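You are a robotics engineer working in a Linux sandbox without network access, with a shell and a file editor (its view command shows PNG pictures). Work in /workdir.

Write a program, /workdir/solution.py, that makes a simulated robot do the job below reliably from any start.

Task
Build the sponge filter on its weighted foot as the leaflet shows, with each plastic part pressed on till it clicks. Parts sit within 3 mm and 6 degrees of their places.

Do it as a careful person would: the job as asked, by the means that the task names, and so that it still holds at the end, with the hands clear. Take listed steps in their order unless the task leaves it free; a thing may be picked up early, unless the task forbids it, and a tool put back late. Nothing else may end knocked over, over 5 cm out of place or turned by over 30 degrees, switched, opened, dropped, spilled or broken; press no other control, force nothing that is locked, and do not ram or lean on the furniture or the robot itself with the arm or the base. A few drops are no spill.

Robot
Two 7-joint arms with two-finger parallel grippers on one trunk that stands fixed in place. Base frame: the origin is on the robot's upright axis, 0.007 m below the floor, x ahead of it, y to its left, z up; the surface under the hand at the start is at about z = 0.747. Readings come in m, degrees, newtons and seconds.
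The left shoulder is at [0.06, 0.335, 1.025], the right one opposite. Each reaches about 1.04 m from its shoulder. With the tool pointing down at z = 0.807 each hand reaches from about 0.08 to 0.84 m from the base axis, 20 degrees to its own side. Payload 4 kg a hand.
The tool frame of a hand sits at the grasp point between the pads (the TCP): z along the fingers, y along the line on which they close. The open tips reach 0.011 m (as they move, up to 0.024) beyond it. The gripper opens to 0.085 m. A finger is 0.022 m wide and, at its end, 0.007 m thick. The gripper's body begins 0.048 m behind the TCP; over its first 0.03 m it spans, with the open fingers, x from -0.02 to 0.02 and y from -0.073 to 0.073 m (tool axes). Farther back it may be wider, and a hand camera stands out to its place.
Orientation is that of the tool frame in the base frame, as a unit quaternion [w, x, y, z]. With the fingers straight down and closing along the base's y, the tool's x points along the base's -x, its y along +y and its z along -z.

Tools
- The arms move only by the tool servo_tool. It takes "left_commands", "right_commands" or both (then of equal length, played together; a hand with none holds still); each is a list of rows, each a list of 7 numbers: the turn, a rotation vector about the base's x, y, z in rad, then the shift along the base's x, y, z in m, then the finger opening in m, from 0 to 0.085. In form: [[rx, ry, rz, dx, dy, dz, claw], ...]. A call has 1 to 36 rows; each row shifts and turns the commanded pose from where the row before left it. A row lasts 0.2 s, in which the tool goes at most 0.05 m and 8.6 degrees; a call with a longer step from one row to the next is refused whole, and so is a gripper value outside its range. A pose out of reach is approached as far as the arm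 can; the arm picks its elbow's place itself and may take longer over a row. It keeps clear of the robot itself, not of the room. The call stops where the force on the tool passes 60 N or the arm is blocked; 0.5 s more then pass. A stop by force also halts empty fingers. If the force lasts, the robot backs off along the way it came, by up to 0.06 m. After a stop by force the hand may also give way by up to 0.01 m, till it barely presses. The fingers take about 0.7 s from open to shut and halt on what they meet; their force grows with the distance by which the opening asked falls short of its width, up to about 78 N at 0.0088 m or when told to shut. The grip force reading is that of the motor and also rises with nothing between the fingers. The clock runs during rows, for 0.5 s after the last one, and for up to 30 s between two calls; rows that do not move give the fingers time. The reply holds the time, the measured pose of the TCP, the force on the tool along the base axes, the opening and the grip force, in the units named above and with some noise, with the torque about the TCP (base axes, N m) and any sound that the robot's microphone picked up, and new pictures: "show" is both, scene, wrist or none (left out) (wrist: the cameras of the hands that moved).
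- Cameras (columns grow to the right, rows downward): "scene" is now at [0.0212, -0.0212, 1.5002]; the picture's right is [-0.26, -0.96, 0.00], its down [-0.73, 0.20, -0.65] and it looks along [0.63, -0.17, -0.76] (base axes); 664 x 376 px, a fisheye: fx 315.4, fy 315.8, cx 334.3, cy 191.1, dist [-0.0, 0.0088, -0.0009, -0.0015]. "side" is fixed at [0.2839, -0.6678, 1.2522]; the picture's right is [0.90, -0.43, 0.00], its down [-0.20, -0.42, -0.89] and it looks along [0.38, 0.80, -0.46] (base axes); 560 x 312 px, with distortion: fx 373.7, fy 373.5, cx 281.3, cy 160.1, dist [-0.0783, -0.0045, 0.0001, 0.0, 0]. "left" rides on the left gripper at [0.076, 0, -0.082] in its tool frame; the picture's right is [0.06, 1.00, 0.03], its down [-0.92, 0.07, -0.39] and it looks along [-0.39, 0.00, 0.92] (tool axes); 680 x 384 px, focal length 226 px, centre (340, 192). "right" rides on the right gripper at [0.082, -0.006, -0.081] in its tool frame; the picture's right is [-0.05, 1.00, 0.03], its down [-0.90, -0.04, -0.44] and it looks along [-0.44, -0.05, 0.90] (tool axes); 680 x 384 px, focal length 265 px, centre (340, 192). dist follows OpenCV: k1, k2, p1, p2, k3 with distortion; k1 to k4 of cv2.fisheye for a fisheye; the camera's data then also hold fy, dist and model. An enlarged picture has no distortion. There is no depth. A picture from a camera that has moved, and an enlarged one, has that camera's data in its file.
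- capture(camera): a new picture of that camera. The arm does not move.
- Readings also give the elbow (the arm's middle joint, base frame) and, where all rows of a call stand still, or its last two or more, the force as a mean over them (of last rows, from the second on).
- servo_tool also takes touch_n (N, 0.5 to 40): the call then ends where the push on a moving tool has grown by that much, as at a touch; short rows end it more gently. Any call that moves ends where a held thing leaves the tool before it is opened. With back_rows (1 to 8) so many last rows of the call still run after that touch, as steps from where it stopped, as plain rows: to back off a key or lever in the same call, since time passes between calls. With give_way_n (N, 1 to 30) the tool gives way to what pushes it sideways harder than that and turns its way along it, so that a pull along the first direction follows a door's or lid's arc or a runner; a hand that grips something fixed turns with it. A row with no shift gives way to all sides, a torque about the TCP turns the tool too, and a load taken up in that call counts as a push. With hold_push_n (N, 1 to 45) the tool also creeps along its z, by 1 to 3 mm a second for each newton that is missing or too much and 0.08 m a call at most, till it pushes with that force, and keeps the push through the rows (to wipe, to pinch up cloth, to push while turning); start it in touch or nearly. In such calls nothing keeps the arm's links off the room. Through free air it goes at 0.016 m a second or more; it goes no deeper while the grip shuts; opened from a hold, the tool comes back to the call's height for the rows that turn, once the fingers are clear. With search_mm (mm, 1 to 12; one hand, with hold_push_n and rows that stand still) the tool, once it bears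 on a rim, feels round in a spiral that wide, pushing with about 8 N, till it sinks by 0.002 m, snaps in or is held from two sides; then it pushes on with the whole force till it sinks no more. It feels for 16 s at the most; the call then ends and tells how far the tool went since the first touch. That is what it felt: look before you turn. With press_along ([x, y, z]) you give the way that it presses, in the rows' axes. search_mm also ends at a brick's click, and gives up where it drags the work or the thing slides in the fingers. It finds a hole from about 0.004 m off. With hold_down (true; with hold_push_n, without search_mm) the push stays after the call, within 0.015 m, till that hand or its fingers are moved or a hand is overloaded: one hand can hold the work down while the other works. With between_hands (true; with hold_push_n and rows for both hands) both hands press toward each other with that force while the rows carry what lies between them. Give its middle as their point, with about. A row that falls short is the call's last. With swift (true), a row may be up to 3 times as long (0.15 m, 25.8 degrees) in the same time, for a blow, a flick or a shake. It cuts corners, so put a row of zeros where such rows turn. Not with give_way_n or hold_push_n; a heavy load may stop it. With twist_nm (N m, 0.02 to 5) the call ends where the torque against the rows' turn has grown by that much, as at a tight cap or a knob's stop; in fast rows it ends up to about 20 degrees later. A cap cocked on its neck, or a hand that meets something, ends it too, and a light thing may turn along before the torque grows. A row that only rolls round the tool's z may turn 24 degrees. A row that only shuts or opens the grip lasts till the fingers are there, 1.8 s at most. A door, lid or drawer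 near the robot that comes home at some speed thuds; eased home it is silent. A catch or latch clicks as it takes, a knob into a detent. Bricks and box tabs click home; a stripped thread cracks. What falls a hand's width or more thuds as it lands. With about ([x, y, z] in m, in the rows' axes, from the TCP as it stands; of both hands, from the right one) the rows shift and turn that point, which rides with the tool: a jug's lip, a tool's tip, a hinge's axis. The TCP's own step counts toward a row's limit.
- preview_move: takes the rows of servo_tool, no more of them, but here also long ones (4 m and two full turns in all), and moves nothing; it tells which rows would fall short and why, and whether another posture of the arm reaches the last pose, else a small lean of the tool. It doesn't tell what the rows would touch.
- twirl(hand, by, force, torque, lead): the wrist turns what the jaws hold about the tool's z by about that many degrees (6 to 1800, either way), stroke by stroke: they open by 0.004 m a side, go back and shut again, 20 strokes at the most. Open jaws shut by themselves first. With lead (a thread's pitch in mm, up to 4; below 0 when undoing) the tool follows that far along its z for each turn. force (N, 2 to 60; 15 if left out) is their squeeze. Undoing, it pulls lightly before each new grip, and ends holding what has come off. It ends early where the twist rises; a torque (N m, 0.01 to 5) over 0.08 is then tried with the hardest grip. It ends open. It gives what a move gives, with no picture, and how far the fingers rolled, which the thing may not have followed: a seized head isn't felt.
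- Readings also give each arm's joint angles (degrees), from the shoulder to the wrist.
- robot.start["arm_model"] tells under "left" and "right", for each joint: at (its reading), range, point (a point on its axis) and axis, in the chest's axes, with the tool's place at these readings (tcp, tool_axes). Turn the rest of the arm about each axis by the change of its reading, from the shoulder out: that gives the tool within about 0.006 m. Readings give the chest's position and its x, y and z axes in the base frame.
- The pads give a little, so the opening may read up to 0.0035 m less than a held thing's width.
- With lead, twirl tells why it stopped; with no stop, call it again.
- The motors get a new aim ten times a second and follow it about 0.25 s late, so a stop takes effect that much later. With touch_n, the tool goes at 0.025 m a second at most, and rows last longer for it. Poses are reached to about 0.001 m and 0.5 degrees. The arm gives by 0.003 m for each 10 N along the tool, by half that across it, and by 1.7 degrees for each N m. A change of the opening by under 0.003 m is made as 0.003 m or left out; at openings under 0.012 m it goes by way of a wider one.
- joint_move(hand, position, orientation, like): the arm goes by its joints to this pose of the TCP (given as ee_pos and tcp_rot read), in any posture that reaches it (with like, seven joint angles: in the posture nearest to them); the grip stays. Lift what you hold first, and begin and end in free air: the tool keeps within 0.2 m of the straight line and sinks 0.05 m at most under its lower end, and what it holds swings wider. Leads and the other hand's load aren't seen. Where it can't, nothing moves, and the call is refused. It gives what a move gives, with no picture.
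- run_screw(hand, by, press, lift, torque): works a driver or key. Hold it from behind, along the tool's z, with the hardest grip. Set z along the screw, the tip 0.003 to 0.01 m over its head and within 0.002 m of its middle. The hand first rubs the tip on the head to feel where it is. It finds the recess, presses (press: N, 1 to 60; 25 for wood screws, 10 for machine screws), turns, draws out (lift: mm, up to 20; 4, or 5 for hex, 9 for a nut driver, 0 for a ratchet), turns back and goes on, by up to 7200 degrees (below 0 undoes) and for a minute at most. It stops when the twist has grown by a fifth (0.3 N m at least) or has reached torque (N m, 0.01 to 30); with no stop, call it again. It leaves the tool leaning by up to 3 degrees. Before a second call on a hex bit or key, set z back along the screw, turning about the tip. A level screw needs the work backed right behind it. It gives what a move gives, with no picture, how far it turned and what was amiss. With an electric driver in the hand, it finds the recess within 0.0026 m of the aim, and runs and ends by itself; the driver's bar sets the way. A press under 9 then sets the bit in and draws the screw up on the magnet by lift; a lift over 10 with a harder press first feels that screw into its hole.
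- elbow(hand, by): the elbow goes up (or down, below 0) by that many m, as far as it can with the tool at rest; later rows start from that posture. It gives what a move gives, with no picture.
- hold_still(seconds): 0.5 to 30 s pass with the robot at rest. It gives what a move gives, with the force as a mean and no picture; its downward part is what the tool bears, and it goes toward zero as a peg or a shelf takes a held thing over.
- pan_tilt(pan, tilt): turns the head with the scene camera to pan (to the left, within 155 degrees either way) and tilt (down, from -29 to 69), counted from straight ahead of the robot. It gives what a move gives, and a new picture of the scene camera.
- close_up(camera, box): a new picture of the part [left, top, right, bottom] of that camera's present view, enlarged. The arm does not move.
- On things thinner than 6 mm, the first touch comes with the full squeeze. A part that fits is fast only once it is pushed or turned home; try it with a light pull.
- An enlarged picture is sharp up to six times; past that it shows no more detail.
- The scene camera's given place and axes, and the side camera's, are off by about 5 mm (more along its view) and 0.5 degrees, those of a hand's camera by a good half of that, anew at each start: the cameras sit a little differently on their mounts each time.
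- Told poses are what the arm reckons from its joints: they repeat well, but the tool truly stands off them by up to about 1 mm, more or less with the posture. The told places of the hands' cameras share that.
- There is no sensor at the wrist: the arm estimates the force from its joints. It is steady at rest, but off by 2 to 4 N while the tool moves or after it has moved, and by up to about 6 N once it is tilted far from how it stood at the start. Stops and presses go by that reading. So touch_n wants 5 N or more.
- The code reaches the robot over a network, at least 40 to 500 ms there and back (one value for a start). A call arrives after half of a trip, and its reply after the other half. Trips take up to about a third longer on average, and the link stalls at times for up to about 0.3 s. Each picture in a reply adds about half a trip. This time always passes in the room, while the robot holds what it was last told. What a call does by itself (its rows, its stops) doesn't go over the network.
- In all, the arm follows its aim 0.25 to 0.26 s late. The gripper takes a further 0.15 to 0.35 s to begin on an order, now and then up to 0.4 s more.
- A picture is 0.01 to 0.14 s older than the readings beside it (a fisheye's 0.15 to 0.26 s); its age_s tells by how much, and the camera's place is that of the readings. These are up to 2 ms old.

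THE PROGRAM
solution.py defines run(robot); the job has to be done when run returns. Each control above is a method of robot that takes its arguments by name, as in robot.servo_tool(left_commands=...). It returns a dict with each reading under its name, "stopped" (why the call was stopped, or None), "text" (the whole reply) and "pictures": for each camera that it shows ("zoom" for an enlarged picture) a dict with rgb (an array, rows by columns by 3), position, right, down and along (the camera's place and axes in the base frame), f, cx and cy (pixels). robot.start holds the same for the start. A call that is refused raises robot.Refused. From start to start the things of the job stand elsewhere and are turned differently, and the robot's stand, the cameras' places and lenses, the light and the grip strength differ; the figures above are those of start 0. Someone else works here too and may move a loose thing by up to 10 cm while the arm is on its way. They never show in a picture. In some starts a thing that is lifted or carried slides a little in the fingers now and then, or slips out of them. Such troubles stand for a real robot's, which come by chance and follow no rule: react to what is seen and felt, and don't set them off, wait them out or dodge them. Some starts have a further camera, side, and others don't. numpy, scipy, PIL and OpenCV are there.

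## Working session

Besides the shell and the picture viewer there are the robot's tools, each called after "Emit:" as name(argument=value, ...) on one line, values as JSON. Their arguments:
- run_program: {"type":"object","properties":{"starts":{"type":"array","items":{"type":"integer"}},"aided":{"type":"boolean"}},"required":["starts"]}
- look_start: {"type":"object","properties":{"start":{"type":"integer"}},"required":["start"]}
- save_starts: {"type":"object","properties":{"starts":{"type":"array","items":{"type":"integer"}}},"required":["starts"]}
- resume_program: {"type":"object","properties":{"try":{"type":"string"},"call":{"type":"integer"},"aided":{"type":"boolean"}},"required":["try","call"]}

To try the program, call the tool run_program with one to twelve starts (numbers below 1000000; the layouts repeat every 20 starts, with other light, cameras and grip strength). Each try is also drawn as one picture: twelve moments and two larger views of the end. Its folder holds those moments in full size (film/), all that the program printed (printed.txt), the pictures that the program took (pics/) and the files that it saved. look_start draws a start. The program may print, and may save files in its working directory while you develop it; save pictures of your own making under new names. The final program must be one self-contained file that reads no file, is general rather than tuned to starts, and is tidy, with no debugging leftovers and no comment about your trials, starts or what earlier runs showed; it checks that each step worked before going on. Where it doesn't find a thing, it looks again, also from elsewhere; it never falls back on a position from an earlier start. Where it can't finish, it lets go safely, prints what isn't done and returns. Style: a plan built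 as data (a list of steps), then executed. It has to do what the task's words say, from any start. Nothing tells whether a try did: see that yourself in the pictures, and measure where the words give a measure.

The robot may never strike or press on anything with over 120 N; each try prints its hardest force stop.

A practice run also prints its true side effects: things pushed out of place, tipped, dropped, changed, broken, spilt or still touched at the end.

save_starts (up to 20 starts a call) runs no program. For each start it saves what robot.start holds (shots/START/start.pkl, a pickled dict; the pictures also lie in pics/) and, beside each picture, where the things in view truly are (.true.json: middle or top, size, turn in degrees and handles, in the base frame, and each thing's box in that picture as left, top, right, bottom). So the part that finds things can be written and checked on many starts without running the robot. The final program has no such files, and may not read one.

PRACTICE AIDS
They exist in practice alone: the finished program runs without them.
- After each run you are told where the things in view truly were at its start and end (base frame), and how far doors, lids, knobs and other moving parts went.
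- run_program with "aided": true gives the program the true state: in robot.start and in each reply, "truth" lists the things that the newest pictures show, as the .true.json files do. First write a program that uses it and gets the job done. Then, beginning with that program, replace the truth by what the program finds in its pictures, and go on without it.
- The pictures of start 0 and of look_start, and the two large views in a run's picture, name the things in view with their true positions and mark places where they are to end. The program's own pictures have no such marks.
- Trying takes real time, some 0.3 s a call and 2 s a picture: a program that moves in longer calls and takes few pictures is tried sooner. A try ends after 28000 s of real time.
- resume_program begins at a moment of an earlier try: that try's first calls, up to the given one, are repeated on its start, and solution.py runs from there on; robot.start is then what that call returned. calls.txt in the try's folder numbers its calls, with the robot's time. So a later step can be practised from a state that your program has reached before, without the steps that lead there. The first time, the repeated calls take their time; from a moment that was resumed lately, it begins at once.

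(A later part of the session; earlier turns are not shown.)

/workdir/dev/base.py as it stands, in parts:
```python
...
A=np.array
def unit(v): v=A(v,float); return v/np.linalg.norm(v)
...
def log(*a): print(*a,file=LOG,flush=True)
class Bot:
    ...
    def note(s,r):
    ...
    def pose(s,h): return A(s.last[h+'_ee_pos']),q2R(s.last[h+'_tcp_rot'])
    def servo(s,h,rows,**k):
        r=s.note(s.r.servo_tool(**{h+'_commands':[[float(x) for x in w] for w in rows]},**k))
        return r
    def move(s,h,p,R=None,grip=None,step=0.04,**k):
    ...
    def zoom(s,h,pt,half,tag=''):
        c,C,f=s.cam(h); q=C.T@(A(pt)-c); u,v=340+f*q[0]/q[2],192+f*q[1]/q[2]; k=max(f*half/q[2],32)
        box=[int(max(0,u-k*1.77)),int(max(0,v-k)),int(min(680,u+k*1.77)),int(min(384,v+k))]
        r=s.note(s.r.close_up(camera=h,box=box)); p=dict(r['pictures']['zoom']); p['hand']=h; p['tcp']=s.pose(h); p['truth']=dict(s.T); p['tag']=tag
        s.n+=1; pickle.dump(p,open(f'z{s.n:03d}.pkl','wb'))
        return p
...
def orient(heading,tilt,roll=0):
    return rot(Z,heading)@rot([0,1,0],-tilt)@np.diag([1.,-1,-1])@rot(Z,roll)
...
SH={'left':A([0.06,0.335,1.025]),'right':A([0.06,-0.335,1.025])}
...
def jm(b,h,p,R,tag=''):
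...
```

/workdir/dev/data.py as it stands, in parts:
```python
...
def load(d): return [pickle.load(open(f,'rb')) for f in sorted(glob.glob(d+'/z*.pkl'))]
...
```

View /workdir/start0/pics/000_scene.png

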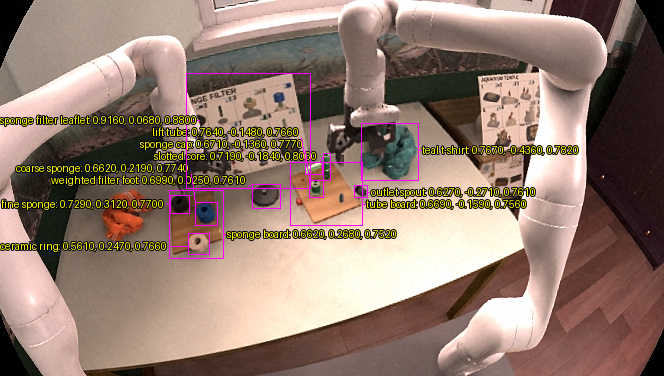

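```bash
cd /workdir && cat dev/truth.txt | head -60; cat dev/data.py; cat solution.py | tail -50; ls runs; python3 -c "
import json;print(json.dumps(json.load(open('shots/0/pics/000_scene.true.json')) if __import__('os').path.exists('shots/0/pics/000_scene.true.json') else __import__('glob').glob('shots/0/*'))[:3000])"
```

```text
== 0 ['scene', 'right', 'left', 'side'] [0.5249, 0.1403, 1.0225] [0.5001, -0.2132, 1.0329] [-15.3, 49.2] [('scene', (376, 664), 315.4, 'fisheye'), ('right', (384, 680), 264.6, None), ('left', (384, 680), 225.5, None), ('side', (312, 560), 373.7, 'radial')]
   weighted filter foot     [0.699, 0.025, 0.761] [0.09, 0.09, 0.028] 95.0 0 [0.747, 0.775]
   ceramic ring             [0.561, 0.247, 0.766] [0.057, 0.057, 0.02] -110.0 0 [0.756, 0.776]
   coarse sponge            [0.662, 0.219, 0.774] [0.057, 0.057, 0.036] -134.0 0 [0.756, 0.792]
   fine sponge              [0.729, 0.312, 0.77] [0.057, 0.057, 0.028] -41.0 0 [0.756, 0.784]
   air stone                [0.606, -0.201, 0.771] [0.012, 0.012, 0.03] 71.0 0 [0.756, 0.786]
   slotted core             [0.719, -0.184, 0.806] [0.022, 0.022, 0.1] -46.0 0 [0.756, 0.856]
   sponge cap               [0.671, -0.136, 0.777] [0.046, 0.046, 0.042] -17.0 0 [0.756, 0.798]
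   lift tube                [0.764, -0.148, 0.766] [0.02, 0.02, 0.056] -17.0 90 [0.756, 0.776]
   outlet spout             [0.627, -0.271, 0.761] [0.042, 0.027, 0.04] -5.0 130 [0.732, 0.79]
   air inlet                [0.645, -0.073, 0.755] [0.016, 0.016, 0.026] -80.0 90 [0.746, 0.764]
   sponge board             [0.662, 0.268, 0.752] [0.16, 0.21, 0.009] -83.0 0 [0.747, 0.756]
   tube board               [0.669, -0.159, 0.756] [0.16, 0.21, 0.017] -80.0 0 [0.747, 0.764]
   teal t-shirt             [0.767, -0.436, 0.782] None None None None
   sponge filter leaflet    [0.916, 0.068, 0.88] [0.42, 0.193, 0.265] -86.0 0 [0.747, 1.013]
== 1 ['scene', 'right', 'left', 'side'] [0.4921, 0.2302, 1.0308] [0.5304, -0.2673, 0.9951] [2.3, 57.2] [('scene', (376, 664), 292.1, 'fisheye'), ('right', (384, 680), 252.9, None), ('left', (384, 680), 236.8, None), ('side', (312, 560), 409.7, 'radial')]
   weighted filter foot     [0.638, 0.108, 0.746] [0.09, 0.09, 0.028] 178.0 0 [0.732, 0.76]
   ceramic ring             [0.517, 0.356, 0.751] [0.057, 0.057, 0.02] -98.0 0 [0.741, 0.761]
   coarse sponge            [0.648, 0.21, 0.756] [0.057, 0.057, 0.036] 79.0 13 [0.731, 0.78]
   fine sponge              [0.693, 0.372, 0.755] [0.057, 0.057, 0.028] 58.0 0 [0.741, 0.769]
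   air stone                [0.603, -0.132, 0.756] [0.012, 0.012, 0.03] -100.0 0 [0.741, 0.771]
   slotted core             [0.682, -0.173, 0.791] [0.022, 0.022, 0.1] -91.0 0 [0.741, 0.841]
   sponge cap               [0.526, -0.071, 0.762] [0.046, 0.046, 0.042] 108.0 0 [0.741, 0.783]
   lift tube                [0.591, -0.204, 0.75] [0.02, 0.02, 0.056] 22.0 90 [0.738, 0.763]
   outlet spout             [0.641, -0.199, 0.753] [0.042, 0.027, 0.04] -15.0 90 [0.735, 0.77]
   air inlet                [0.72, -0.051, 0.749] [0.016, 0.016, 0.026] 46.0 90 [0.739, 0.758]
   tube board               [0.629, -0.126, 0.74] [0.16, 0.21, 0.017] -88.0 0 [0.732, 0.749]
   sponge board             [0.592, 0.315, 0.736] [0.16, 0.21, 0.009] -99.0 0 [0.732, 0.741]
   teal t-shirt             [0.709, -0.414, 0.767] None None None None
== 2 ['scene', 'right', 'left', 'side'] [0.494, 0.2266, 0.9789] [0.5249, -0.1437, 1.0135] [17.1, 57.2] [('scene', (376, 664), 291.9, 'fisheye'), ('right', (384, 680), 275.0, None), ('left', (384, 680), 227.0, None), ('side', (312, 560), 393.7, 'radial')]
   weighted filter foot     [0.682, 0.106, 0.748] [0.09, 0.09, 0.028] -105.0 0 [0.734, 0.762]
   ceramic ring             [0.718, 0.389, 0.753] [0.057, 0.057, 0.02] -169.0 0 [0.743, 0.763]
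   coarse sponge            [0.587, 0.288, 0.761] [0.057, 0.057, 0.036] -103.0 0 [0.743, 0.779]
   fine sponge              [0.735, 0.295, 0.757] [0.057, 0.057, 0.028] 86.0 0 [0.743, 0.771]
   air stone                [0.574, -0.112, 0.758] [0.012, 0.012, 0.03] -45.0 0 [0.743, 0.773]
   slotted core             [0.729, -0.07, 0.793] [0.022, 0.022, 0.1] 116.0 0 [0.743, 0.843]
   sponge cap               [0.673, -0.118, 0.764] [0.046, 0.046, 0.042] -39.0 0 [0.743, 0.785]
   lift tube                [0.77, 0.011, 0.752] [0.02, 0.02, 0.056] -89.0 90 [0.74, 0.765]
   outlet spout             [0.601, 0.021, 0.755] [0.042, 0.027, 0.04] -90.0 90 [0.737, 0.772]
   air inlet                [0.6, -0.069, 0.751] [0.016, 0.016, 0.026] -157.0 90 [0.741, 0.76]
   sponge board             [0.638, 0.361, 0.738] [0.16, 0.21, 0.009] -96.0 0 [0.734, 0.743]
   tube board               [0.672, -0.047, 0.742] [0.16, 0.21, 0.017] -93.0 0 [0.734, 0.751]
   teal t-shirt             [0.767, -0.358, 0.769] None None None None
== 3 ['scene', 'right', 'left', 'side'] [0.4325, 0.1551, 1.0538] [0.4382, -0.1383, 1.0443] [-1.5, 53.1] [('scene', (376, 664), 301.4, 'fisheye'), ('right', (384, 680), 251.6, None), ('left', (384, 680), 240.5, None), ('side', (312, 560), 386.9, 'radial')]
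   weighted filter foot     [0.64, 0.048, 0.755] [0.09, 0.09, 0.028] -63.0 0 [0.741, 0.769]
   ceramic ring             [0.602, 0.332, 0.76] [0.057, 0.057, 0.02] 56.0 0 [0.75, 0.77]
   coarse sponge            [0.798, 0.229, 0.768] [0.057, 0.057, 0.036] -42.0 0 [0.75, 0.786]
   fine sponge              [0.668, 0.274, 0.764] [0.057, 0.057, 0.028] 89.0 0 [0.75, 0.778]
   air stone                [0.621, -0.06, 0.765] [0.012, 0.012, 0.03] -26.0 0 [0.75, 0.78]
   slotted core             [0.715, -0.168, 0.8] [0.022, 0.022, 0.1] -81.0 0 [0.75, 0.85]
   sponge cap               [0.674, -0.086, 0.771] [0.046, 0.046, 0.042] -67.0 0 [0.75, 0.792]
   lift tube                [0.585, -0.234, 0.751] [0.02, 0.02, 0.056] 111.0 90 [0.741, 0.761]
   outlet spout             [0.592, -0.111, 0.762] [0.042, 0.027, 0.04] 139.0 90 [0.745, 0.779]
   air inlet                [0.776, -0.088, 0.749] [0.016, 0.016, 0.026] -115.0 90 [0.741, 0.757]
   tube board               [0.638, -0.133, 0.75] [0.16, 0.21, 0.017] -97.0 0 [0.741, 0.758]
   sponge board             [0.696, 0.277, 0.746] [0.16, 0.21, 0.009] -85.0 0 [0.741, 0.75]
== 4 ['scene', 'right', 'left', 'side'] [0.5427, -0.0217, 1.079] [0.4727, -0.4675, 1.0353] [-3.1, 47.1] [('scene', (376, 664), 300.3, 'fisheye'), ('right', (384, 680), 280.6, None), ('left', (384, 680), 246.4, None), ('side', (312, 560), 401.6, 'radial')]
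   weighted filter foot     [0.735, -0.23, 0.756] [0.09, 0.09, 0.028] -132.0 0 [0.742, 0.77]
   ceramic ring             [0.725, -0.108, 0.757] [0.057, 0.057, 0.02] -152.0 12 [0.739, 0.775]
   coarse sponge            [0.878, 0.041, 0.769] [0.057, 0.057, 0.036] 111.0 0 [0.751, 0.787]
import glob,pickle,cv2,numpy as np
def load(d): return [pickle.load(open(f,'rb')) for f in sorted(glob.glob(d+'/z*.pkl'))]
RUNS=sorted(glob.glob('/workdir/runs/00[67]_*'),key=lambda s:int(s.split('start')[1]))
        s.sign=np.round(np.sum(X,1)); s.S=P[1]+chest; s.l1=P[3][2]-P[1][2]; s.l2=P[5][2]-P[3][2]; s.l3=(R@m['tcp']+t)[2]-P[5][2]
        s.R0=np.round(R@A(m['tool_axes']).T); s.lo,s.hi=A(m['range']).T
    def ik(s,p,R,near=None):
        w=p-R[:,2]*s.l3-s.S; d=np.linalg.norm(w)
        if not 0.28<d<s.l1+s.l2-0.01: return None,1e9
        u=w/d; side=unit(np.cross(Z,u)); up=np.cross(u,side)
        al=np.arccos((s.l1**2+d*d-s.l2**2)/(2*s.l1*d)); q4=np.arccos((d*d-s.l1**2-s.l2**2)/(2*s.l1*s.l2))
        sw=np.radians(np.arange(-60,61,5.))[:,None]
        e=up*np.cos(sw)+side*np.sin(sw); z=u*np.cos(al)+e*np.sin(al); y=np.cross(e,u)
        U=np.stack([np.cross(y,z),y,z],2)
        Wm=np.swapaxes(U@rot([0,1,0],np.degrees(q4)),1,2)@R@s.R0.T
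        def zyz(M,k): return np.c_[np.arctan2(k*M[:,1,2],k*M[:,0,2]),k*np.arccos(np.clip(M[:,2,2],-1,1)),np.arctan2(k*M[:,2,1],-k*M[:,2,0])]
        Q=np.degrees(np.vstack([np.c_[zyz(U,a),np.full(len(sw),q4),zyz(Wm,b)] for a in(1,-1) for b in(1,-1)]))*s.sign
        mg=np.minimum(Q-s.lo,s.hi-Q)
        c=(np.degrees(np.tile(sw[:,0],4))/40)**2+((Q[:,[0,2,4]]/120)**2).sum(1)+(np.clip(25-mg,0,None)**2).sum(1)/150+1e9*(mg.min(1)<5)+np.clip(20-abs(Q[:,5]),0,None)**2/400
        i=c.argmin(); return Q[i],c[i]
def jm(b,h,p,R,tag=''):
    arm=Arm(b.r.start['arm_model'][h],A(b.r.start['chest position']))
    q,c=arm.ik(A(p),R)
    if c>1e8: log('no ik',p); return False
    t=time.time()
    try: b.note(b.r.joint_move(hand=h,position=[float(x) for x in p],orientation=R2q(R),like=[float(x) for x in q]))
    except b.r.Refused as e: log('refused',e); return False
    P,R1=b.pose(h)
    log(tag,h,b.last['stopped'],b.last['time'],round(time.time()-t,1),np.round(q),np.round(b.last[h+'_joint angles']-q),np.round((P-p)*1000,1),round(np.degrees(Rot.from_matrix(R1@R.T).magnitude()),2))
    return True
def run(robot):
    t0=time.time()
    b=Bot(robot)
    for h,s in(('left',1),('right',-1)):
        jm(b,h,[0.52,0.3*s,1.08],orient(0,55))
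        save(b,b.note(robot.capture(camera=h)),'full',h)
        for y in(-1,1):
            P,R=b.pose(h); b.zoom(h,P+R@A([0.004,0.046*y,-0.008]),0.02,'finger')
        jm(b,h,[0.36,0.44*s,1.05],orient(20*s,20))
    sc=save(b,b.note(robot.pan_tilt(pan=0,tilt=47)),'scene')
    for y0,y1 in((0.17,0.65),(-0.25,0.21),(-0.72,-0.21)):
        uv=fish(sc,[[x,y,0.74] for x in(0.40,1.0) for y in(y0,y1)])
        p=save(b,b.note(robot.close_up(camera='scene',box=[*map(float,uv.min(0)),*map(float,uv.max(0))])),'tile'); log(p['f'],p['cx'],p['cy'])
    f=A(b.T['weighted filter foot']['centre'])
    uv=fish(sc,[f+[x,y,z] for x,z in((0.08,0),(0.3,0.27)) for y in(-0.3,0.3)])
    save(b,b.note(robot.close_up(camera='scene',box=[*map(float,uv.min(0)),*map(float,uv.max(0))])),'leaflet')
    for h,s,names in (('right',-1,['weighted filter foot','air stone','slotted core','sponge cap','lift tube','outlet spout','air inlet']),('left',1,['weighted filter foot','ceramic ring','coarse sponge','fine sponge'])):
        m=np.mean([b.T[n]['centre'] for n in names],0); d=m-SH[h]; hd=np.degrees(np.arctan2(d[1],d[0]))
        for side,back,tilt in((-1,0.17,50),(1,0.17,70),(0,0.02,40)):
            p=m+rot(Z,hd)@A([-back,0.15*side,0]); p[2]=1.04
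            if not jm(b,h,p,orient(hd-35*side,tilt)): jm(b,h,p-[0.05,0,0],orient(hd,55))
            for n in names: b.zoom(h,b.T[n]['centre'],max(b.T[n]['size'])*0.5+0.03,n)
        jm(b,h,[0.36,0.44*s,1.05],orient(20*s,20))
    log(time.time()-t0)
002_start0
003_start0
005_start1
005_start4
006_start0
006_start4
007_start1
007_start11
007_start12
007_start14
007_start16
007_start18
007_start19
007_start2
007_start3
007_start5
007_start7
007_start8
{"time_s": 0.0, "things": [{"name": "weighted filter foot", "centre": [0.699, 0.025, 0.761], "size": [0.09, 0.09, 0.028], "yaw": 95.0, "tilt": 0, "foot_top_z": [0.747, 0.775], "box": [252, 184, 280, 208]}, {"name": "ceramic ring", "centre": [0.561, 0.247, 0.766], "size": [0.057, 0.057, 0.02], "yaw": -110.0, "tilt": 0, "foot_top_z": [0.756, 0.776], "box": [188, 233, 209, 254]}, {"name": "coarse sponge", "centre": [0.662, 0.219, 0.774], "size": [0.057, 0.057, 0.036], "yaw": -134.0, "tilt": 0, "foot_top_z": [0.756, 0.792], "box": [195, 202, 217, 225]}, {"name": "fine sponge", "centre": [0.729, 0.312, 0.77], "size": [0.057, 0.057, 0.028], "yaw": -41.0, "tilt": 0, "foot_top_z": [0.756, 0.784], "box": [170, 195, 189, 213]}, {"name": "air stone", "centre": [0.606, -0.201, 0.771], "size": [0.012, 0.012, 0.03], "yaw": 71.0, "tilt": 0, "foot_top_z": [0.756, 0.786]}, {"name": "slotted core", "centre": [0.719, -0.184, 0.806], "size": [0.022, 0.022, 0.1], "yaw": -46.0, "tilt": 0, "foot_top_z": [0.756, 0.856], "box": [323, 153, 330, 180]}, {"name": "sponge cap", "centre": [0.671, -0.136, 0.777], "size": [0.046, 0.046, 0.042], "yaw": -17.0, "tilt": 0, "foot_top_z": [0.756, 0.798], "box": [309, 180, 323, 197]}, {"name": "lift tube", "centre": [0.764, -0.148, 0.766], "size": [0.02, 0.02, 0.056], "yaw": -17.0, "tilt": 90, "foot_top_z": [0.756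, 0.776], "box": [305, 162, 322, 174]}, {"name": "outlet spout", "centre": [0.627, -0.271, 0.761], "size": [0.042, 0.027, 0.04], "yaw": -5.0, "tilt": 130, "foot_top_z": [0.732, 0.79], "box": [354, 185, 367, 197]}, {"name": "air inlet", "centre": [0.645, -0.073, 0.755], "size": [0.016, 0.016, 0.026], "yaw": -80.0, "tilt": 90, "foot_top_z": [0.746, 0.764]}, {"name": "sponge board", "centre": [0.662, 0.268, 0.752], "size": [0.16, 0.21, 0.009], "yaw": -83.0, "tilt": 0, "foot_top_z": [0.747, 0.756], "box": [169, 190, 223, 258]}, {"name": "tube board", "centre": [0.669, -0.159, 0.756], "size": [0.16, 0.21, 0.017], "yaw": -80.0, "tilt": 0, "foot_top_z": [0.747, 0.764], "box": [290, 162, 362, 225]}, {"name": "teal t-shirt", "centre": [0.767, -0.436, 0.782], "corners": [[0.651, -0.411, 0.75], [0.822, -0.519, 0.806], [0.864, -0.434, 0.778], [0.745, -0.314, 0.752]], "top_z": 0.85, "own_corners": [[0.795, -0.495, 0.749], [0.745, -0.446, 0.748], [0.774, -0.33, 0.749], [0.806, -0.41, 0.748]], "lies_open": 0.17, "neck": [0.788, -0.419, 0.824], "box": [361, 123, 418, 180]}, {"name": "sponge filter leaflet", "centre": [0.916, 0.068, 0.88], "size": [0.42, 0.193, 0.265], "yaw": -86.0, "tilt": 0, "foot_top_z": [0.747, 1.013], "box": [186, 73, 310, 188]}]}
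```

```bash
cd /workdir && cat > dev/e1.py <<'EOF'
def tr(b,n):
    t=b.T[n]; return n,t['centre'],t['yaw'],t['tilt']
def rd(b,h,tag):
    r=b.last; log(tag,r['stopped'],r['time'],r[h+'_ee_pos'],r[h+'_contact_force'],r[h+'_wrist_torque'],r[h+'_finger_gap'],r[h+'_gripper_force'],{k:v for k,v in r.items() if not k.startswith(('left','right','chest','head')) and k not in('text','pictures','truth','time','stopped')})
def run(robot):
    b=Bot(robot)
    for h,s in(('left',1),('right',-1)): jm(b,h,[0.36,0.44*s,1.05],orient(20*s,40))
    b.note(robot.pan_tilt(pan=0,tilt=47))
    F='weighted filter foot'
    for n,h,tilt,gz,w,H,seat,top in(('slotted core','right',70,.085,.0216,.1,.016,.028),('ceramic ring','left',60,.021,.057,.02,.016,.116),('coarse sponge','left',60,.024,.057,.036,.036,.116),('fine sponge','left',60,.022,.057,.028,.072,.116),('air stone','right',50,.033,.012,.03,.086,.116),('sponge cap','right',60,.028,.03,.042,.1,.116)):
        s=1 if h=='left' else -1
        if n not in b.T:
            jm(b,h,[0.5,-0.15,0.95],orient(10,50)); b.note(robot.capture(camera=h))
        c=A(b.T[n]['centre']); d=c-SH[h]; hd=np.degrees(np.arctan2(d[1],d[0])); R=orient(hd,tilt)
        g=c+Z*(gz-H/2)-unit([d[0],d[1],0])*0.006
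        jm(b,h,g+Z*.14,R); b.move(h,g-R[:,2]*.05,R,grip=min(.085,w+.03)); b.note(robot.capture(camera=h))
        c=A(b.T[n]['centre']); g=c+Z*(gz-H/2)-unit([d[0],d[1],0])*0.006
        b.move(h,g,R,step=.01); rd(b,h,'at')
        for sq in(.002,.005,.009):
            b.grip[h]=w-sq; b.servo(h,[[0]*6+[b.grip[h]]]*2); rd(b,h,'grip')
        b.move(h,[g[0],g[1],0.92+gz],R,show='wrist'); rd(b,h,'up'); log(tr(b,n))
        P,R=b.pose(h); off=R.T@(A(b.T[n]['centre'])-P); log('off',off)
        f=A(b.T[F]['centre'])-Z*.014; d=f-SH[h]; R=orient(np.degrees(np.arctan2(d[1],d[0])),tilt)
        p=f+Z*(top+H/2+.004)-R@off
        b.move(h,[p[0],p[1],0.92+gz],R); b.move(h,p+Z*.006,R,step=.02); b.move(h,p,R,show='wrist'); log(tr(b,n),tr(b,F)); rd(b,h,'above')
        b.zoom(h,f+Z*top,.05)
        k=0
        while True:
            rem=b.pose(h)[0][2]-(p[2]-.004-top+seat)
            dz=.015 if rem>.03 and k>5 else .002; k+=1
            r=b.servo(h,[[0,0,0,0,0,-dz,b.grip[h]]]); rd(b,h,'  %.1f'%(1000*(b.pose(h)[0][2]-(p[2]-.004-top+seat))))
            if r[h+'_contact_force'][2]>(48 if h=='right' and w>.02 else 12) or k>32 or r['stopped']: break
        log(r['text'])
        b.note(robot.capture(camera=h)); log(tr(b,n),tr(b,F))
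        b.servo(h,[[0]*6+[b.grip[h]]]*2); rd(b,h,'zero')
        b.servo(h,[[0,0,0,0,0,max(0,r[h+'_contact_force'][2])*.00016,b.grip[h]]]); rd(b,h,'relax')
        b.grip[h]=min(.085,w+.03); b.servo(h,[[0]*6+[b.grip[h]]]*2); rd(b,h,'open')
        P,R=b.pose(h); b.move(h,P-R[:,2]*.07,step=.02,show='both'); log(tr(b,n),tr(b,F))
        b.move(h,P-R[:,2]*.07+Z*.15)
        if n in('slotted core','fine sponge'): jm(b,h,[0.4,0.4*s,1.05],orient(20*s,50))
EOF
cat dev/base.py dev/e1.py > solution.py
```

```text
(no output)
```

Emit:
run_program(starts=[3], aided=true)

```text
start 3: the program ran to its end; ended at 281 s after 234 calls; force stops 0; side effects: none; picture: runs/008_start3/film.png
truly, at the start (base frame, m): weighted filter foot middle [0.64, 0.048, 0.755], turned -63.0 degrees; ceramic ring middle [0.602, 0.332, 0.76], turned 56.0 degrees; coarse sponge middle [0.798, 0.229, 0.768], turned -42.0 degrees; fine sponge middle [0.668, 0.274, 0.764], turned 89.0 degrees; air stone middle [0.621, -0.06, 0.765], turned -26.0 degrees; slotted core middle [0.715, -0.168, 0.8], turned -81.0 degrees; sponge cap middle [0.674, -0.086, 0.771], turned -67.0 degrees; lift tube middle [0.585, -0.234, 0.751], turned 111.0 degrees; outlet spout middle [0.592, -0.111, 0.762], turned 139.0 degrees; air inlet middle [0.776, -0.088, 0.749], turned -115.0 degrees; tube board middle [0.638, -0.133, 0.75], turned -97.0 degrees; sponge board middle [0.696, 0.277, 0.746], turned -85.0 degrees
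truly, at the end (base frame, m): weighted filter foot middle [0.642, 0.049, 0.755], turned -64.0 degrees; ceramic ring middle [0.602, 0.332, 0.76], turned 56.0 degrees; coarse sponge middle [0.641, 0.049, 0.775], turned -95.0 degrees; fine sponge middle [0.642, 0.048, 0.807], turned 43.0 degrees; air stone middle [0.649, -0.038, 0.747], turned -52.0 degrees; slotted core middle [0.642, 0.049, 0.807], turned -73.0 degrees; sponge cap middle [0.642, 0.049, 0.863], turned -62.0 degrees; lift tube middle [0.585, -0.234, 0.751], turned 111.0 degrees; outlet spout middle [0.592, -0.111, 0.762], turned 139.0 degrees; air inlet middle [0.776, -0.088, 0.749], turned -115.0 degrees; tube board middle [0.638, -0.133, 0.75], turned -97.0 degrees; sponge board middle [0.696, 0.277, 0.746], turned -85.0 degrees; sponge filter leaflet middle [0.952, 0.082, 0.874], turned -92.0 degrees
```

```bash
cd /workdir && cut -c1-210 runs/008_start3/log.txt | grep -v '^\(left\|right\|chest\|head\|time\)' | sed 's/None //; s/, /,/g; s/{}//' | awk 'NR<=50'
```

```text
 left 8.1 5.3 [-18. -24.   0. 137.   3.  27.  -4.] [ 1.  0.  2. -0. -1.  0.  2.] [0.1 0.4 0. ] 0.28
 right 16.1 5.6 [-18. -24.   0. 137.   3.  27.  -4.] [ 1.  0.  2. -0. -0. -0.  2.] [-0.4 -0.3 -0.1] 0.17
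 right 21.8 3.2 [ 14.  36.  -0. 119.  -0. -45.   0.] [-2. -0. -1.  0.  1. -0.  0.] [ 0.1  0.5 -0.2] 0.07
at 25.2 [0.7094,-0.1695,0.8351] [-0.8,-0.8,-1.4] [-0.13,-0.59,-0.09] 0.0513 0.0 
grip 27.0 [0.7094,-0.1694,0.8352] [-1.1,-0.8,-1.3] [-0.14,-0.61,-0.12] 0.0216 17.0 
grip 28.4 [0.7094,-0.1694,0.8352] [-0.9,-0.8,-1.2] [-0.14,-0.6,-0.11] 0.0216 27.1 
grip 29.9 [0.7094,-0.1694,0.8352] [-1.0,-1.0,-1.2] [-0.13,-0.61,-0.09] 0.0216 45.9 
up 31.5 [0.709,-0.1698,1.0046] [-0.6,-1.6,-1.1] [-0.14,-0.56,-0.02] 0.0216 45.5 
('slotted core',[0.715,-0.169,0.97],-82.0,0)
off [-0.03043645  0.0004341   0.0175281 ]
('slotted core',[0.64,0.048,0.823],-63.0,1) ('weighted filter foot',[0.64,0.048,0.755],-63.0,0)
above 36.6 [0.6341,0.0451,0.8578] [-1.0,-1.1,-1.3] [-0.08,-0.41,-0.26] 0.0216 46.2 
  14.1 37.6 [0.6343,0.0448,0.8557] [-0.5,-1.3,-1.1] [-0.12,-0.45,-0.18] 0.0216 45.4 
  12.1 38.4 [0.6343,0.0452,0.8537] [0.0,-1.9,-1.5] [0.04,-0.61,-0.11] 0.0216 45.6 
  10.6 39.2 [0.6344,0.045,0.8522] [0.9,-1.7,0.0] [-0.15,-0.45,-0.09] 0.0216 45.3 
  8.4 40.1 [0.6345,0.0453,0.85] [0.8,-1.3,-0.7] [-0.17,-0.6,-0.12] 0.0216 46.0 
  6.3 40.9 [0.6348,0.0449,0.8479] [0.6,-0.5,-0.8] [-0.11,-0.43,-0.06] 0.0216 45.8 
  4.1 41.7 [0.6346,0.0452,0.8457] [0.2,-1.0,-1.0] [-0.01,-0.44,-0.03] 0.0216 45.2 
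  2.8 42.5 [0.635,0.0451,0.8444] [0.0,-0.9,-1.3] [-0.04,-0.47,-0.08] 0.0216 45.1 
  1.5 43.3 [0.6351,0.0454,0.8431] [-0.6,-0.7,1.0] [-0.15,-0.42,-0.01] 0.0216 45.5 
  0.7 44.1 [0.6346,0.0453,0.8423] [-2.8,-2.3,4.2] [-0.28,-0.43,-0.03] 0.0216 45.4 {'heard': 'snap'}
  0.5 45.0 [0.6345,0.0454,0.8421] [-1.9,-1.0,4.8] [-0.16,-0.51,-0.08] 0.0216 45.2 
  0.5 45.8 [0.6345,0.0454,0.8421] [-2.8,-1.7,7.5] [-0.21,-0.43,-0.08] 0.0216 45.0 
  0.5 46.6 [0.6345,0.0454,0.8421] [-3.6,-2.4,10.2] [-0.24,-0.35,-0.05] 0.0216 46.0 
  0.4 47.4 [0.6346,0.0454,0.842] [-4.5,-2.9,12.7] [-0.26,-0.3,-0.06] 0.0216 45.5 
  0.4 48.2 [0.6346,0.0455,0.842] [-5.5,-3.8,15.4] [-0.23,-0.3,-0.03] 0.0216 45.4 
  0.4 49.1 [0.6346,0.0455,0.842] [-6.7,-4.6,17.7] [-0.2,-0.33,-0.04] 0.0216 45.9 
  0.3 49.9 [0.6347,0.0456,0.8419] [-7.9,-5.1,20.3] [-0.2,-0.32,-0.08] 0.0216 44.9 
  0.3 50.7 [0.6346,0.0458,0.8419] [-8.9,-6.1,22.7] [-0.18,-0.39,0.02] 0.0216 45.2 
  0.6 51.5 [0.6346,0.0458,0.8422] [-9.8,-7.0,25.3] [-0.15,-0.39,0.02] 0.0216 45.0 
  0.5 52.3 [0.6347,0.0458,0.8421] [-10.8,-7.9,27.9] [-0.12,-0.39,0.03] 0.0216 45.1 
  0.5 53.1 [0.6348,0.0459,0.8421] [-12.0,-8.5,30.6] [-0.11,-0.42,0.01] 0.0216 44.8 
  0.4 54.0 [0.6348,0.046,0.842] [-13.2,-9.5,32.6] [-0.09,-0.45,0.03] 0.0216 45.5 
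  0.3 54.8 [0.6349,0.046,0.8419] [-14.1,-10.2,34.9] [-0.06,-0.45,0.04] 0.0216 45.9 
  0.3 55.6 [0.6349,0.0461,0.8419] [-13.5,-10.4,36.8] [-0.05,-0.49,0.02] 0.0216 44.9 
  0.2 56.4 [0.635,0.0461,0.8418] [-14.5,-11.0,39.2] [-0.01,-0.54,0.01] 0.0216 45.0 
  0.1 57.2 [0.6351,0.0461,0.8417] [-15.0,-10.7,41.1] [0.02,-0.56,0.02] 0.0216 45.5 
  -0.3 58.0 [0.6354,0.0462,0.8413] [-15.9,-11.2,43.2] [0.03,-0.65,0.02] 0.0216 45.3 
  -1.3 58.8 [0.6357,0.0466,0.8403] [-16.2,-11.1,44.7] [-0.02,-0.68,-0.07] 0.0213 45.5 
  -2.9 59.6 [0.6361,0.047,0.8387] [-15.8,-10.7,45.1] [0.02,-0.66,-0.15] 0.0213 45.7 
  -3.7 60.5 [0.6363,0.0471,0.8379] [-15.1,-10.6,45.6] [0.02,-0.67,-0.14] 0.0213 45.4 
  -4.8 61.3 [0.6368,0.0474,0.8368] [-14.7,-10.3,46.2] [0.14,-0.7,-0.06] 0.0213 44.9 
  -5.8 62.1 [0.6373,0.0476,0.8358] [-13.8,-10.0,47.2] [0.11,-0.68,-0.16] 0.0213 45.0 
  -7.2 62.9 [0.6376,0.0478,0.8344] [-13.9,-10.4,47.3] [0.1,-0.67,-0.08] 0.0213 45.4 
  -8.8 63.7 [0.6381,0.0481,0.8328] [-14.0,-10.9,48.2] [0.03,-0.62,-0.11] 0.0213 45.6 
('slotted core',[0.641,0.049,0.807],-68.0,0) ('weighted filter foot',[0.641,0.049,0.755],-63.0,0)
zero 64.9 [0.6382,0.0484,0.8321] [-13.5,-10.1,47.5] [0.01,-0.62,-0.16] 0.0213 44.8 
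relax 65.8 [0.6382,0.0484,0.8319] [-8.1,-6.3,37.7] [0.14,-0.81,-0.15] 0.0213 44.3 
open 67.4 [0.6345,0.0443,0.7996] [0.4,-1.5,-0.8] [-0.1,-0.39,0.09] 0.0519 0.1 
('slotted core',[0.641,0.049,0.807],-68.0,0) ('weighted filter foot',[0.641,0.049,0.755],-63.0,0)
```

View /workdir/runs/008_start3/film.png

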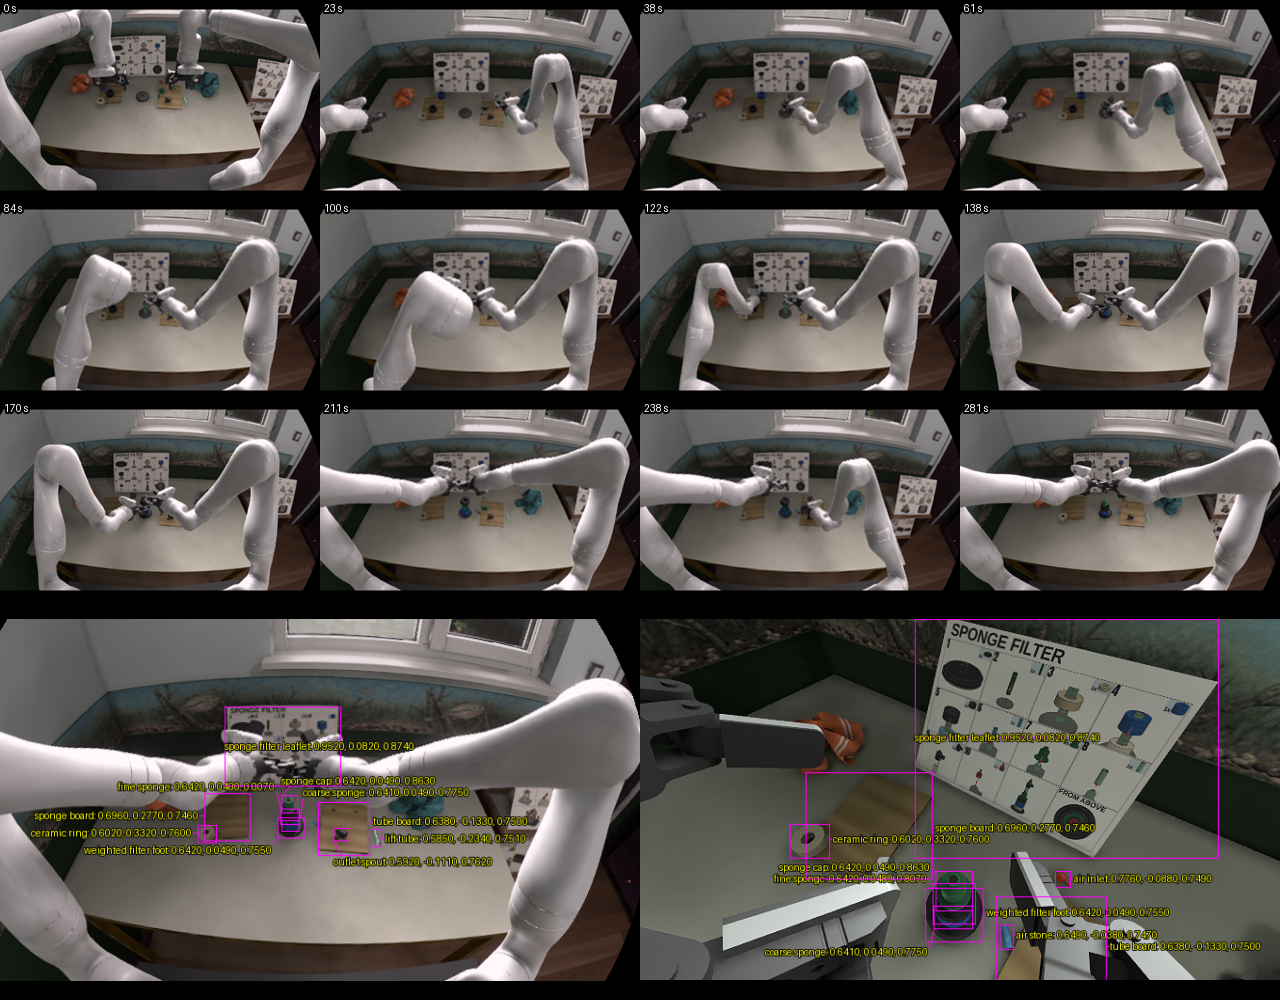

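```bash
cd /workdir && cut -c1-250 runs/008_start3/log.txt | grep -v '^\(left\|right\|chest\|head\|time\)' | sed 's/None //; s/, /,/g; s/{}//' | awk 'NR>50' | awk '{ if ($0 ~ /^  /) {n++; if (n%3==1 || $0 ~ /heard/ ) print} else {n=0; print}}' | cut -c1-170 | head -150
```

```text
no ik [0.4,-0.4,1.05]
no ik [0.59600009 0.33203321 0.911     ]
at 77.2 [0.41,0.4147,0.9908] [-0.7,-0.1,2.0] [-0.19,0.13,-0.16] 0.0852 0.0 
grip 78.8 [0.4099,0.4148,0.9908] [-0.7,0.0,2.0] [-0.19,0.12,-0.16] 0.0552 0.0 
grip 80.3 [0.4099,0.4148,0.9908] [-0.7,-0.1,2.0] [-0.19,0.11,-0.16] 0.0525 0.1 
grip 81.5 [0.41,0.4148,0.9908] [-0.7,0.0,2.0] [-0.19,0.12,-0.17] 0.0483 0.1 
up 84.3 [0.5956,0.3318,0.9404] [-1.9,-0.5,1.7] [-0.11,0.02,0.05] 0.0483 0.0 
('ceramic ring',[0.602,0.332,0.76],56.0,0)
off [-0.15260433 -0.00066994  0.09641904]
('ceramic ring',[0.602,0.332,0.76],56.0,0) ('weighted filter foot',[0.641,0.049,0.755],-63.0,0)
above 89.2 [0.6343,0.0522,1.0518] [-2.4,-0.1,1.4] [-0.1,-0.17,0.29] 0.0483 0.0 
  102.4 90.5 [0.6348,0.052,1.0498] [-2.2,-0.2,2.1] [-0.04,-0.12,0.32] 0.0483 0.0 
  96.1 92.9 [0.6346,0.0523,1.0435] [-2.3,0.2,1.7] [-0.11,-0.08,0.28] 0.0483 0.0 
  77.0 95.4 [0.6346,0.0527,1.0244] [-2.3,0.1,2.3] [-0.01,-0.06,0.34] 0.0483 0.0 
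  32.2 97.8 [0.6344,0.0522,0.9796] [-2.0,-0.6,1.0] [0.05,0.08,0.22] 0.0483 0.0 
  18.6 100.3 [0.6362,0.0529,0.966] [-1.3,0.7,11.0] [-0.3,0.79,0.17] 0.0483 1.0 
('ceramic ring',[0.602,0.332,0.76],56.0,0) ('weighted filter foot',[0.641,0.049,0.755],-63.0,0)
zero 102.3 [0.6367,0.0529,0.965] [-0.9,1.2,12.6] [-0.44,0.99,0.15] 0.0483 1.1 
relax 103.1 [0.6365,0.0528,0.966] [-0.2,1.4,11.0] [-0.45,0.89,0.11] 0.0483 0.9 
open 105.7 [0.6421,0.0592,0.966] [8.2,4.8,-3.1] [-0.03,-0.2,-0.01] 0.084 0.0 
('ceramic ring',[0.602,0.332,0.76],56.0,0) ('weighted filter foot',[0.641,0.049,0.755],-63.0,0)
 left 115.5 4.1 [  8.  44.   0. 101.  -0. -25.   0.] [-1. -0. -1.  0.  1. -0. -0.] [-0.3 -0.1  0.3] 0.05
at 118.9 [0.7935,0.2282,0.7777] [-2.8,-1.3,7.5] [0.24,0.52,0.36] 0.0852 0.1 
grip 120.5 [0.7928,0.2293,0.7759] [-1.7,-0.8,5.4] [0.16,0.34,0.23] 0.0555 0.1 
grip 121.9 [0.793,0.2293,0.776] [-1.7,-0.7,5.5] [0.14,0.34,0.24] 0.0507 1.3 
grip 123.3 [0.7933,0.2291,0.7756] [-1.1,-0.4,4.7] [0.0,0.13,0.18] 0.0471 1.9 
up 125.0 [0.7911,0.2309,0.9428] [-1.3,0.0,1.1] [-0.29,0.04,0.0] 0.0471 2.2 
('coarse sponge',[0.798,0.23,0.936],-44.0,1)
off [-0.00246452 -0.00012516  0.00941119]
('coarse sponge',[0.641,0.048,0.879],-62.0,0) ('weighted filter foot',[0.641,0.049,0.755],-63.0,0)
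above 129.0 [0.6344,0.0511,0.8856] [-2.4,1.0,1.0] [-0.08,-0.18,0.12] 0.0471 1.8 
  82.1 130.1 [0.6344,0.0515,0.8839] [-2.1,1.3,0.7] [-0.14,-0.14,0.13] 0.0471 1.3 
  76.4 132.6 [0.6345,0.0518,0.8782] [-2.4,0.9,3.2] [-0.06,-0.2,0.24] 0.0477 2.5 
stopped in row 1 (left hand): the held thing left the tool; the commanded pose is now the measured one
('coarse sponge',[0.641,0.049,0.874],-64.0,2) ('weighted filter foot',[0.641,0.049,0.755],-63.0,0)
zero 134.6 [0.6345,0.0515,0.8762] [-2.3,0.7,1.5] [-0.06,-0.04,0.26] 0.0471 2.2 
relax 135.4 [0.635,0.0518,0.8777] [-2.2,1.1,1.1] [-0.12,-0.04,0.17] 0.0471 1.6 
open 137.1 [0.6351,0.0517,0.8769] [-1.6,1.4,1.5] [-0.14,0.06,0.06] 0.0852 0.1 
('coarse sponge',[0.641,0.049,0.775],-83.0,0) ('weighted filter foot',[0.641,0.049,0.755],-63.0,0)
 left 143.9 2.1 [  6.  36.   0. 127.  -0. -43.   0.] [-1. -0. -0. -0.  2.  0. -1.] [ 0.2 -0.7  0.3] 0.16
at 147.5 [0.6638,0.2747,0.7717] [-3.1,0.0,1.6] [-0.17,0.04,0.08] 0.0852 0.1 
grip 149.1 [0.6637,0.2748,0.7718] [-3.0,0.2,2.0] [-0.18,0.04,0.06] 0.0552 0.8 
grip 151.3 [0.6636,0.2748,0.772] [-3.2,0.0,2.5] [-0.17,0.05,0.08] 0.0507 0.9 
grip 152.5 [0.6635,0.2748,0.7722] [-3.3,0.1,2.2] [-0.19,0.05,0.06] 0.048 1.7 
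up 154.1 [0.663,0.2745,0.9413] [-0.2,0.2,2.1] [0.01,0.28,-0.07] 0.048 1.7 
('fine sponge',[0.669,0.274,0.934],89.0,0)
off [-3.30610885e-03 -9.80174367e-05  8.86566618e-03]
('fine sponge',[0.642,0.049,0.874],69.0,0) ('weighted filter foot',[0.641,0.049,0.755],-63.0,0)
above 158.2 [0.6354,0.052,0.882] [-2.0,0.0,1.9] [0.0,-0.03,0.34] 0.048 2.1 
  45.5 159.2 [0.6354,0.0515,0.8798] [-2.3,0.0,2.1] [0.01,-0.03,0.41] 0.048 0.8 
  40.1 161.7 [0.6351,0.0509,0.8744] [-2.2,-1.0,3.6] [-0.06,0.03,0.43] 0.048 1.6 
  23.3 stopped in row 1 (left hand): the held thing left the tool; the commanded pose is now the measured one 164.8 [0.6358,0.0505,0.8576] [-1.8,-0.9,2.6] [0.0,-0.02,0.36
stopped in row 1 (left hand): the held thing left the tool; the commanded pose is now the measured one
('fine sponge',[0.642,0.047,0.868],78.0,10) ('weighted filter foot',[0.641,0.049,0.755],-64.0,0)
zero 166.0 [0.6358,0.0504,0.8588] [-2.2,-0.7,2.1] [-0.03,-0.06,0.36] 0.0501 8.7 
relax 166.8 [0.6359,0.0504,0.8588] [-2.2,-1.0,2.4] [-0.04,-0.06,0.34] 0.0501 7.3 
open 168.4 [0.6358,0.0504,0.8588] [-2.0,-0.4,2.4] [-0.04,-0.06,0.36] 0.0852 0.0 
('fine sponge',[0.641,0.045,0.862],79.0,18) ('weighted filter foot',[0.64,0.049,0.755],-64.0,0)
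no ik [0.4,0.4,1.05]
 right 173.9 2.0 [ 26.  30.  -0. 117.  -0. -18.   0.] [-2. -0. -2.  0. -1. -0.  2.] [0.2 0.  0.4] 0.29
at 177.2 [0.6162,-0.063,0.7827] [-0.4,-1.6,-1.0] [-0.11,-0.43,-0.1] 0.042 0.1 
grip 178.6 [0.6161,-0.0627,0.783] [-0.3,-1.5,-1.0] [-0.12,-0.44,-0.11] 0.0117 19.5 
grip 180.2 [0.6161,-0.0627,0.783] [-0.5,-1.5,-1.1] [-0.12,-0.46,-0.12] 0.0117 24.6 
grip 186.0 [0.6161,-0.0627,0.783] [-0.3,-1.5,-1.0] [-0.11,-0.43,-0.09] 0.0117 24.8 
up stopped in row 5 (right hand): the held thing left the tool; the commanded pose is now the measured one 188.0 [0.6156,-0.063,0.9285] [1.0,-1.8,-1.5] [-0.11,-0.25,-0.07
('air stone',[0.649,-0.038,0.747],-52.0,90)
off [-0.11265007 -0.00806332  0.14808023]
('air stone',[0.649,-0.038,0.747],-52.0,90) ('weighted filter foot',[0.64,0.049,0.755],-64.0,0)
above 192.9 [0.6074,0.0154,1.0388] [-1.4,-8.3,-22.6] [-0.06,-1.72,0.28] 0.0036 0.1 {'stops so far': 1}
  14.8 194.0 [0.6076,0.0157,1.0383] [-1.3,-7.6,-20.5] [-0.14,-1.4,0.28] 0.0036 0.2 {'stops so far': 1}
  12.4 196.4 [0.6073,0.0165,1.0359] [-1.4,-7.7,-17.6] [-0.04,-1.38,0.33] 0.0036 0.0 {'stops so far': 1}
  9.2 198.9 [0.6078,0.0174,1.0327] [-2.2,-7.5,-14.2] [0.08,-1.21,0.42] 0.0036 0.0 {'stops so far': 1}
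  6.2 201.3 [0.6075,0.0182,1.0297] [-3.2,-6.9,-10.7] [0.09,-1.15,0.37] 0.0036 0.0 {'stops so far': 1}
  2.5 203.8 [0.6073,0.019,1.026] [-2.3,-7.9,-7.4] [0.44,-0.85,0.46] 0.0036 0.1 {'stops so far': 1}
  -0.9 206.2 [0.6078,0.0196,1.0226] [-3.3,-8.4,-3.7] [0.43,-0.63,0.55] 0.0039 0.3 {'stops so far': 1}
  -5.3 208.6 [0.608,0.0214,1.0182] [-1.1,-4.7,-2.6] [0.2,-0.3,0.3] 0.0039 0.1 {'stops so far': 1}
  -13.1 211.2 [0.6087,0.0209,1.0104] [0.9,-2.8,-0.1] [-0.02,-0.14,0.18] 0.0039 0.1 {'stops so far': 1}
  -18.6 213.7 [0.6087,0.0208,1.0049] [0.6,-1.1,-0.8] [-0.07,-0.19,-0.15] 0.0039 0.1 {'stops so far': 1}
  -24.9 216.1 [0.6087,0.0207,0.9986] [1.2,-2.0,-0.4] [-0.04,-0.09,0.15] 0.0039 0.0 {'stops so far': 1}
  -31.0 218.6 [0.6087,0.0208,0.9925] [0.2,-1.2,-0.6] [-0.18,-0.3,-0.04] 0.0039 0.0 {'stops so far': 1}
stops so far: 1
('air stone',[0.649,-0.038,0.747],-52.0,90) ('weighted filter foot',[0.64,0.049,0.755],-64.0,0)
zero 221.4 [0.6085,0.0208,0.9891] [0.2,-1.6,-0.6] [-0.14,-0.23,-0.01] 0.0039 0.1 {'stops so far': 1}
relax 222.2 [0.6085,0.0208,0.9891] [0.2,-1.6,-0.8] [-0.12,-0.25,-0.02] 0.0039 0.0 {'stops so far': 1}
open 223.8 [0.6085,0.0208,0.9891] [0.2,-1.7,-0.6] [-0.13,-0.24,0.0] 0.042 0.0 {'stops so far': 1}
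('air stone',[0.649,-0.038,0.747],-52.0,90) ('weighted filter foot',[0.64,0.049,0.755],-64.0,0)
 right 231.0 2.7 [ 22.  38.  -0. 118.  -0. -35.   0.] [-2. -0. -1.  0.  1.  0.  0.] [ 0.2 -0.  -0.4] 0.34
at 234.4 [0.6687,-0.088,0.7784] [0.5,-2.0,-1.4] [-0.03,-0.38,-0.08] 0.06 0.1 {'stops so far': 1}
grip 236.0 [0.6687,-0.0881,0.7783] [0.2,-1.9,-1.4] [-0.04,-0.39,-0.09] 0.0285 1.5 {'stops so far': 1}
grip stopped in row 2 (right hand): the held thing left the tool; the commanded pose is now the measured one 237.9 [0.6687,-0.0881,0.7785] [0.2,-2.0,-1.3] [-0.04,-0.38,-0
grip 239.8 [0.6686,-0.088,0.7786] [0.2,-2.0,-1.4] [-0.02,-0.4,-0.09] 0.0237 13.4 {'stops so far': 1}
up 241.4 [0.6686,-0.0891,0.9486] [0.5,-1.8,-1.5] [-0.14,-0.35,-0.03] 0.0237 13.7 {'stops so far': 1}
('sponge cap',[0.675,-0.088,0.941],-67.0,0)
off [-0.00337317  0.00140105  0.00930531]
('sponge cap',[0.641,0.049,0.882],-55.0,1) ('weighted filter foot',[0.64,0.049,0.755],-64.0,0)
above 246.0 [0.6347,0.0461,0.8893] [-0.2,-2.5,-1.3] [0.06,-0.47,-0.05] 0.0297 46.8 {'stops so far': 1}
  17.8 247.0 [0.6348,0.046,0.8874] [0.0,-2.6,-1.1] [-0.03,-0.49,-0.01] 0.0297 46.7 {'stops so far': 1}
  12.7 250.2 [0.6347,0.046,0.8823] [0.6,-1.8,-1.7] [0.12,-0.3,0.04] 0.0297 46.8 {'stops so far': 1}
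  6.2 252.8 [0.6348,0.0458,0.8758] [0.2,-1.2,-2.1] [-0.01,-0.45,-0.07] 0.0297 47.2 {'stops so far': 1}
  2.2 256.0 [0.6348,0.0462,0.8718] [-0.5,-1.0,2.4] [-0.22,-0.19,-0.12] 0.0297 47.0 {'stops so far': 1}
  2.1 258.5 [0.6347,0.0463,0.8717] [-3.5,-3.1,10.2] [-0.34,-0.06,-0.12] 0.0297 47.0 {'stops so far': 1}
  1.9 260.9 [0.6349,0.0466,0.8715] [-6.3,-5.0,17.9] [-0.39,-0.04,-0.12] 0.0297 46.7 {'stops so far': 1}
  2.0 263.4 [0.6351,0.0465,0.8716] [-7.6,-6.7,24.5] [-0.32,-0.11,-0.12] 0.0297 47.1 {'stops so far': 1}
  1.5 265.9 [0.6356,0.0471,0.8711] [-9.9,-7.1,30.3] [-0.22,-0.19,-0.16] 0.0297 46.9 {'stops so far': 1}
  0.3 268.3 [0.6366,0.0473,0.8699] [-10.2,-9.0,36.0] [-0.16,-0.34,0.0] 0.0297 46.8 {'stops so far': 1}
  -2.5 270.8 [0.6375,0.0478,0.8671] [-11.1,-10.0,40.0] [-0.16,-0.31,0.01] 0.0297 47.1 {'heard': 'snap','stops so far': 1}
  -3.2 273.2 [0.6376,0.0476,0.8664] [-13.5,-12.0,46.3] [-0.19,-0.26,0.07] 0.0297 46.3 {'stops so far': 1}
stops so far: 1
('sponge cap',[0.643,0.05,0.864],-54.0,1) ('weighted filter foot',[0.641,0.049,0.755],-64.0,0)
zero 275.2 [0.6377,0.0476,0.8663] [-14.5,-12.8,48.9] [-0.2,-0.22,0.07] 0.0297 47.0 {'stops so far': 1}
relax 276.0 [0.638,0.0478,0.8664] [-10.4,-9.7,40.0] [-0.1,-0.42,0.06] 0.0297 47.3 {'stops so far': 1}
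open 277.6 [0.644,0.0518,0.8599] [7.3,1.2,24.7] [-0.28,-1.11,0.06] 0.0621 1.9 {'stops so far': 1}
('sponge cap',[0.642,0.049,0.863],-62.0,0) ('weighted filter foot',[0.642,0.049,0.755],-64.0,0)
```

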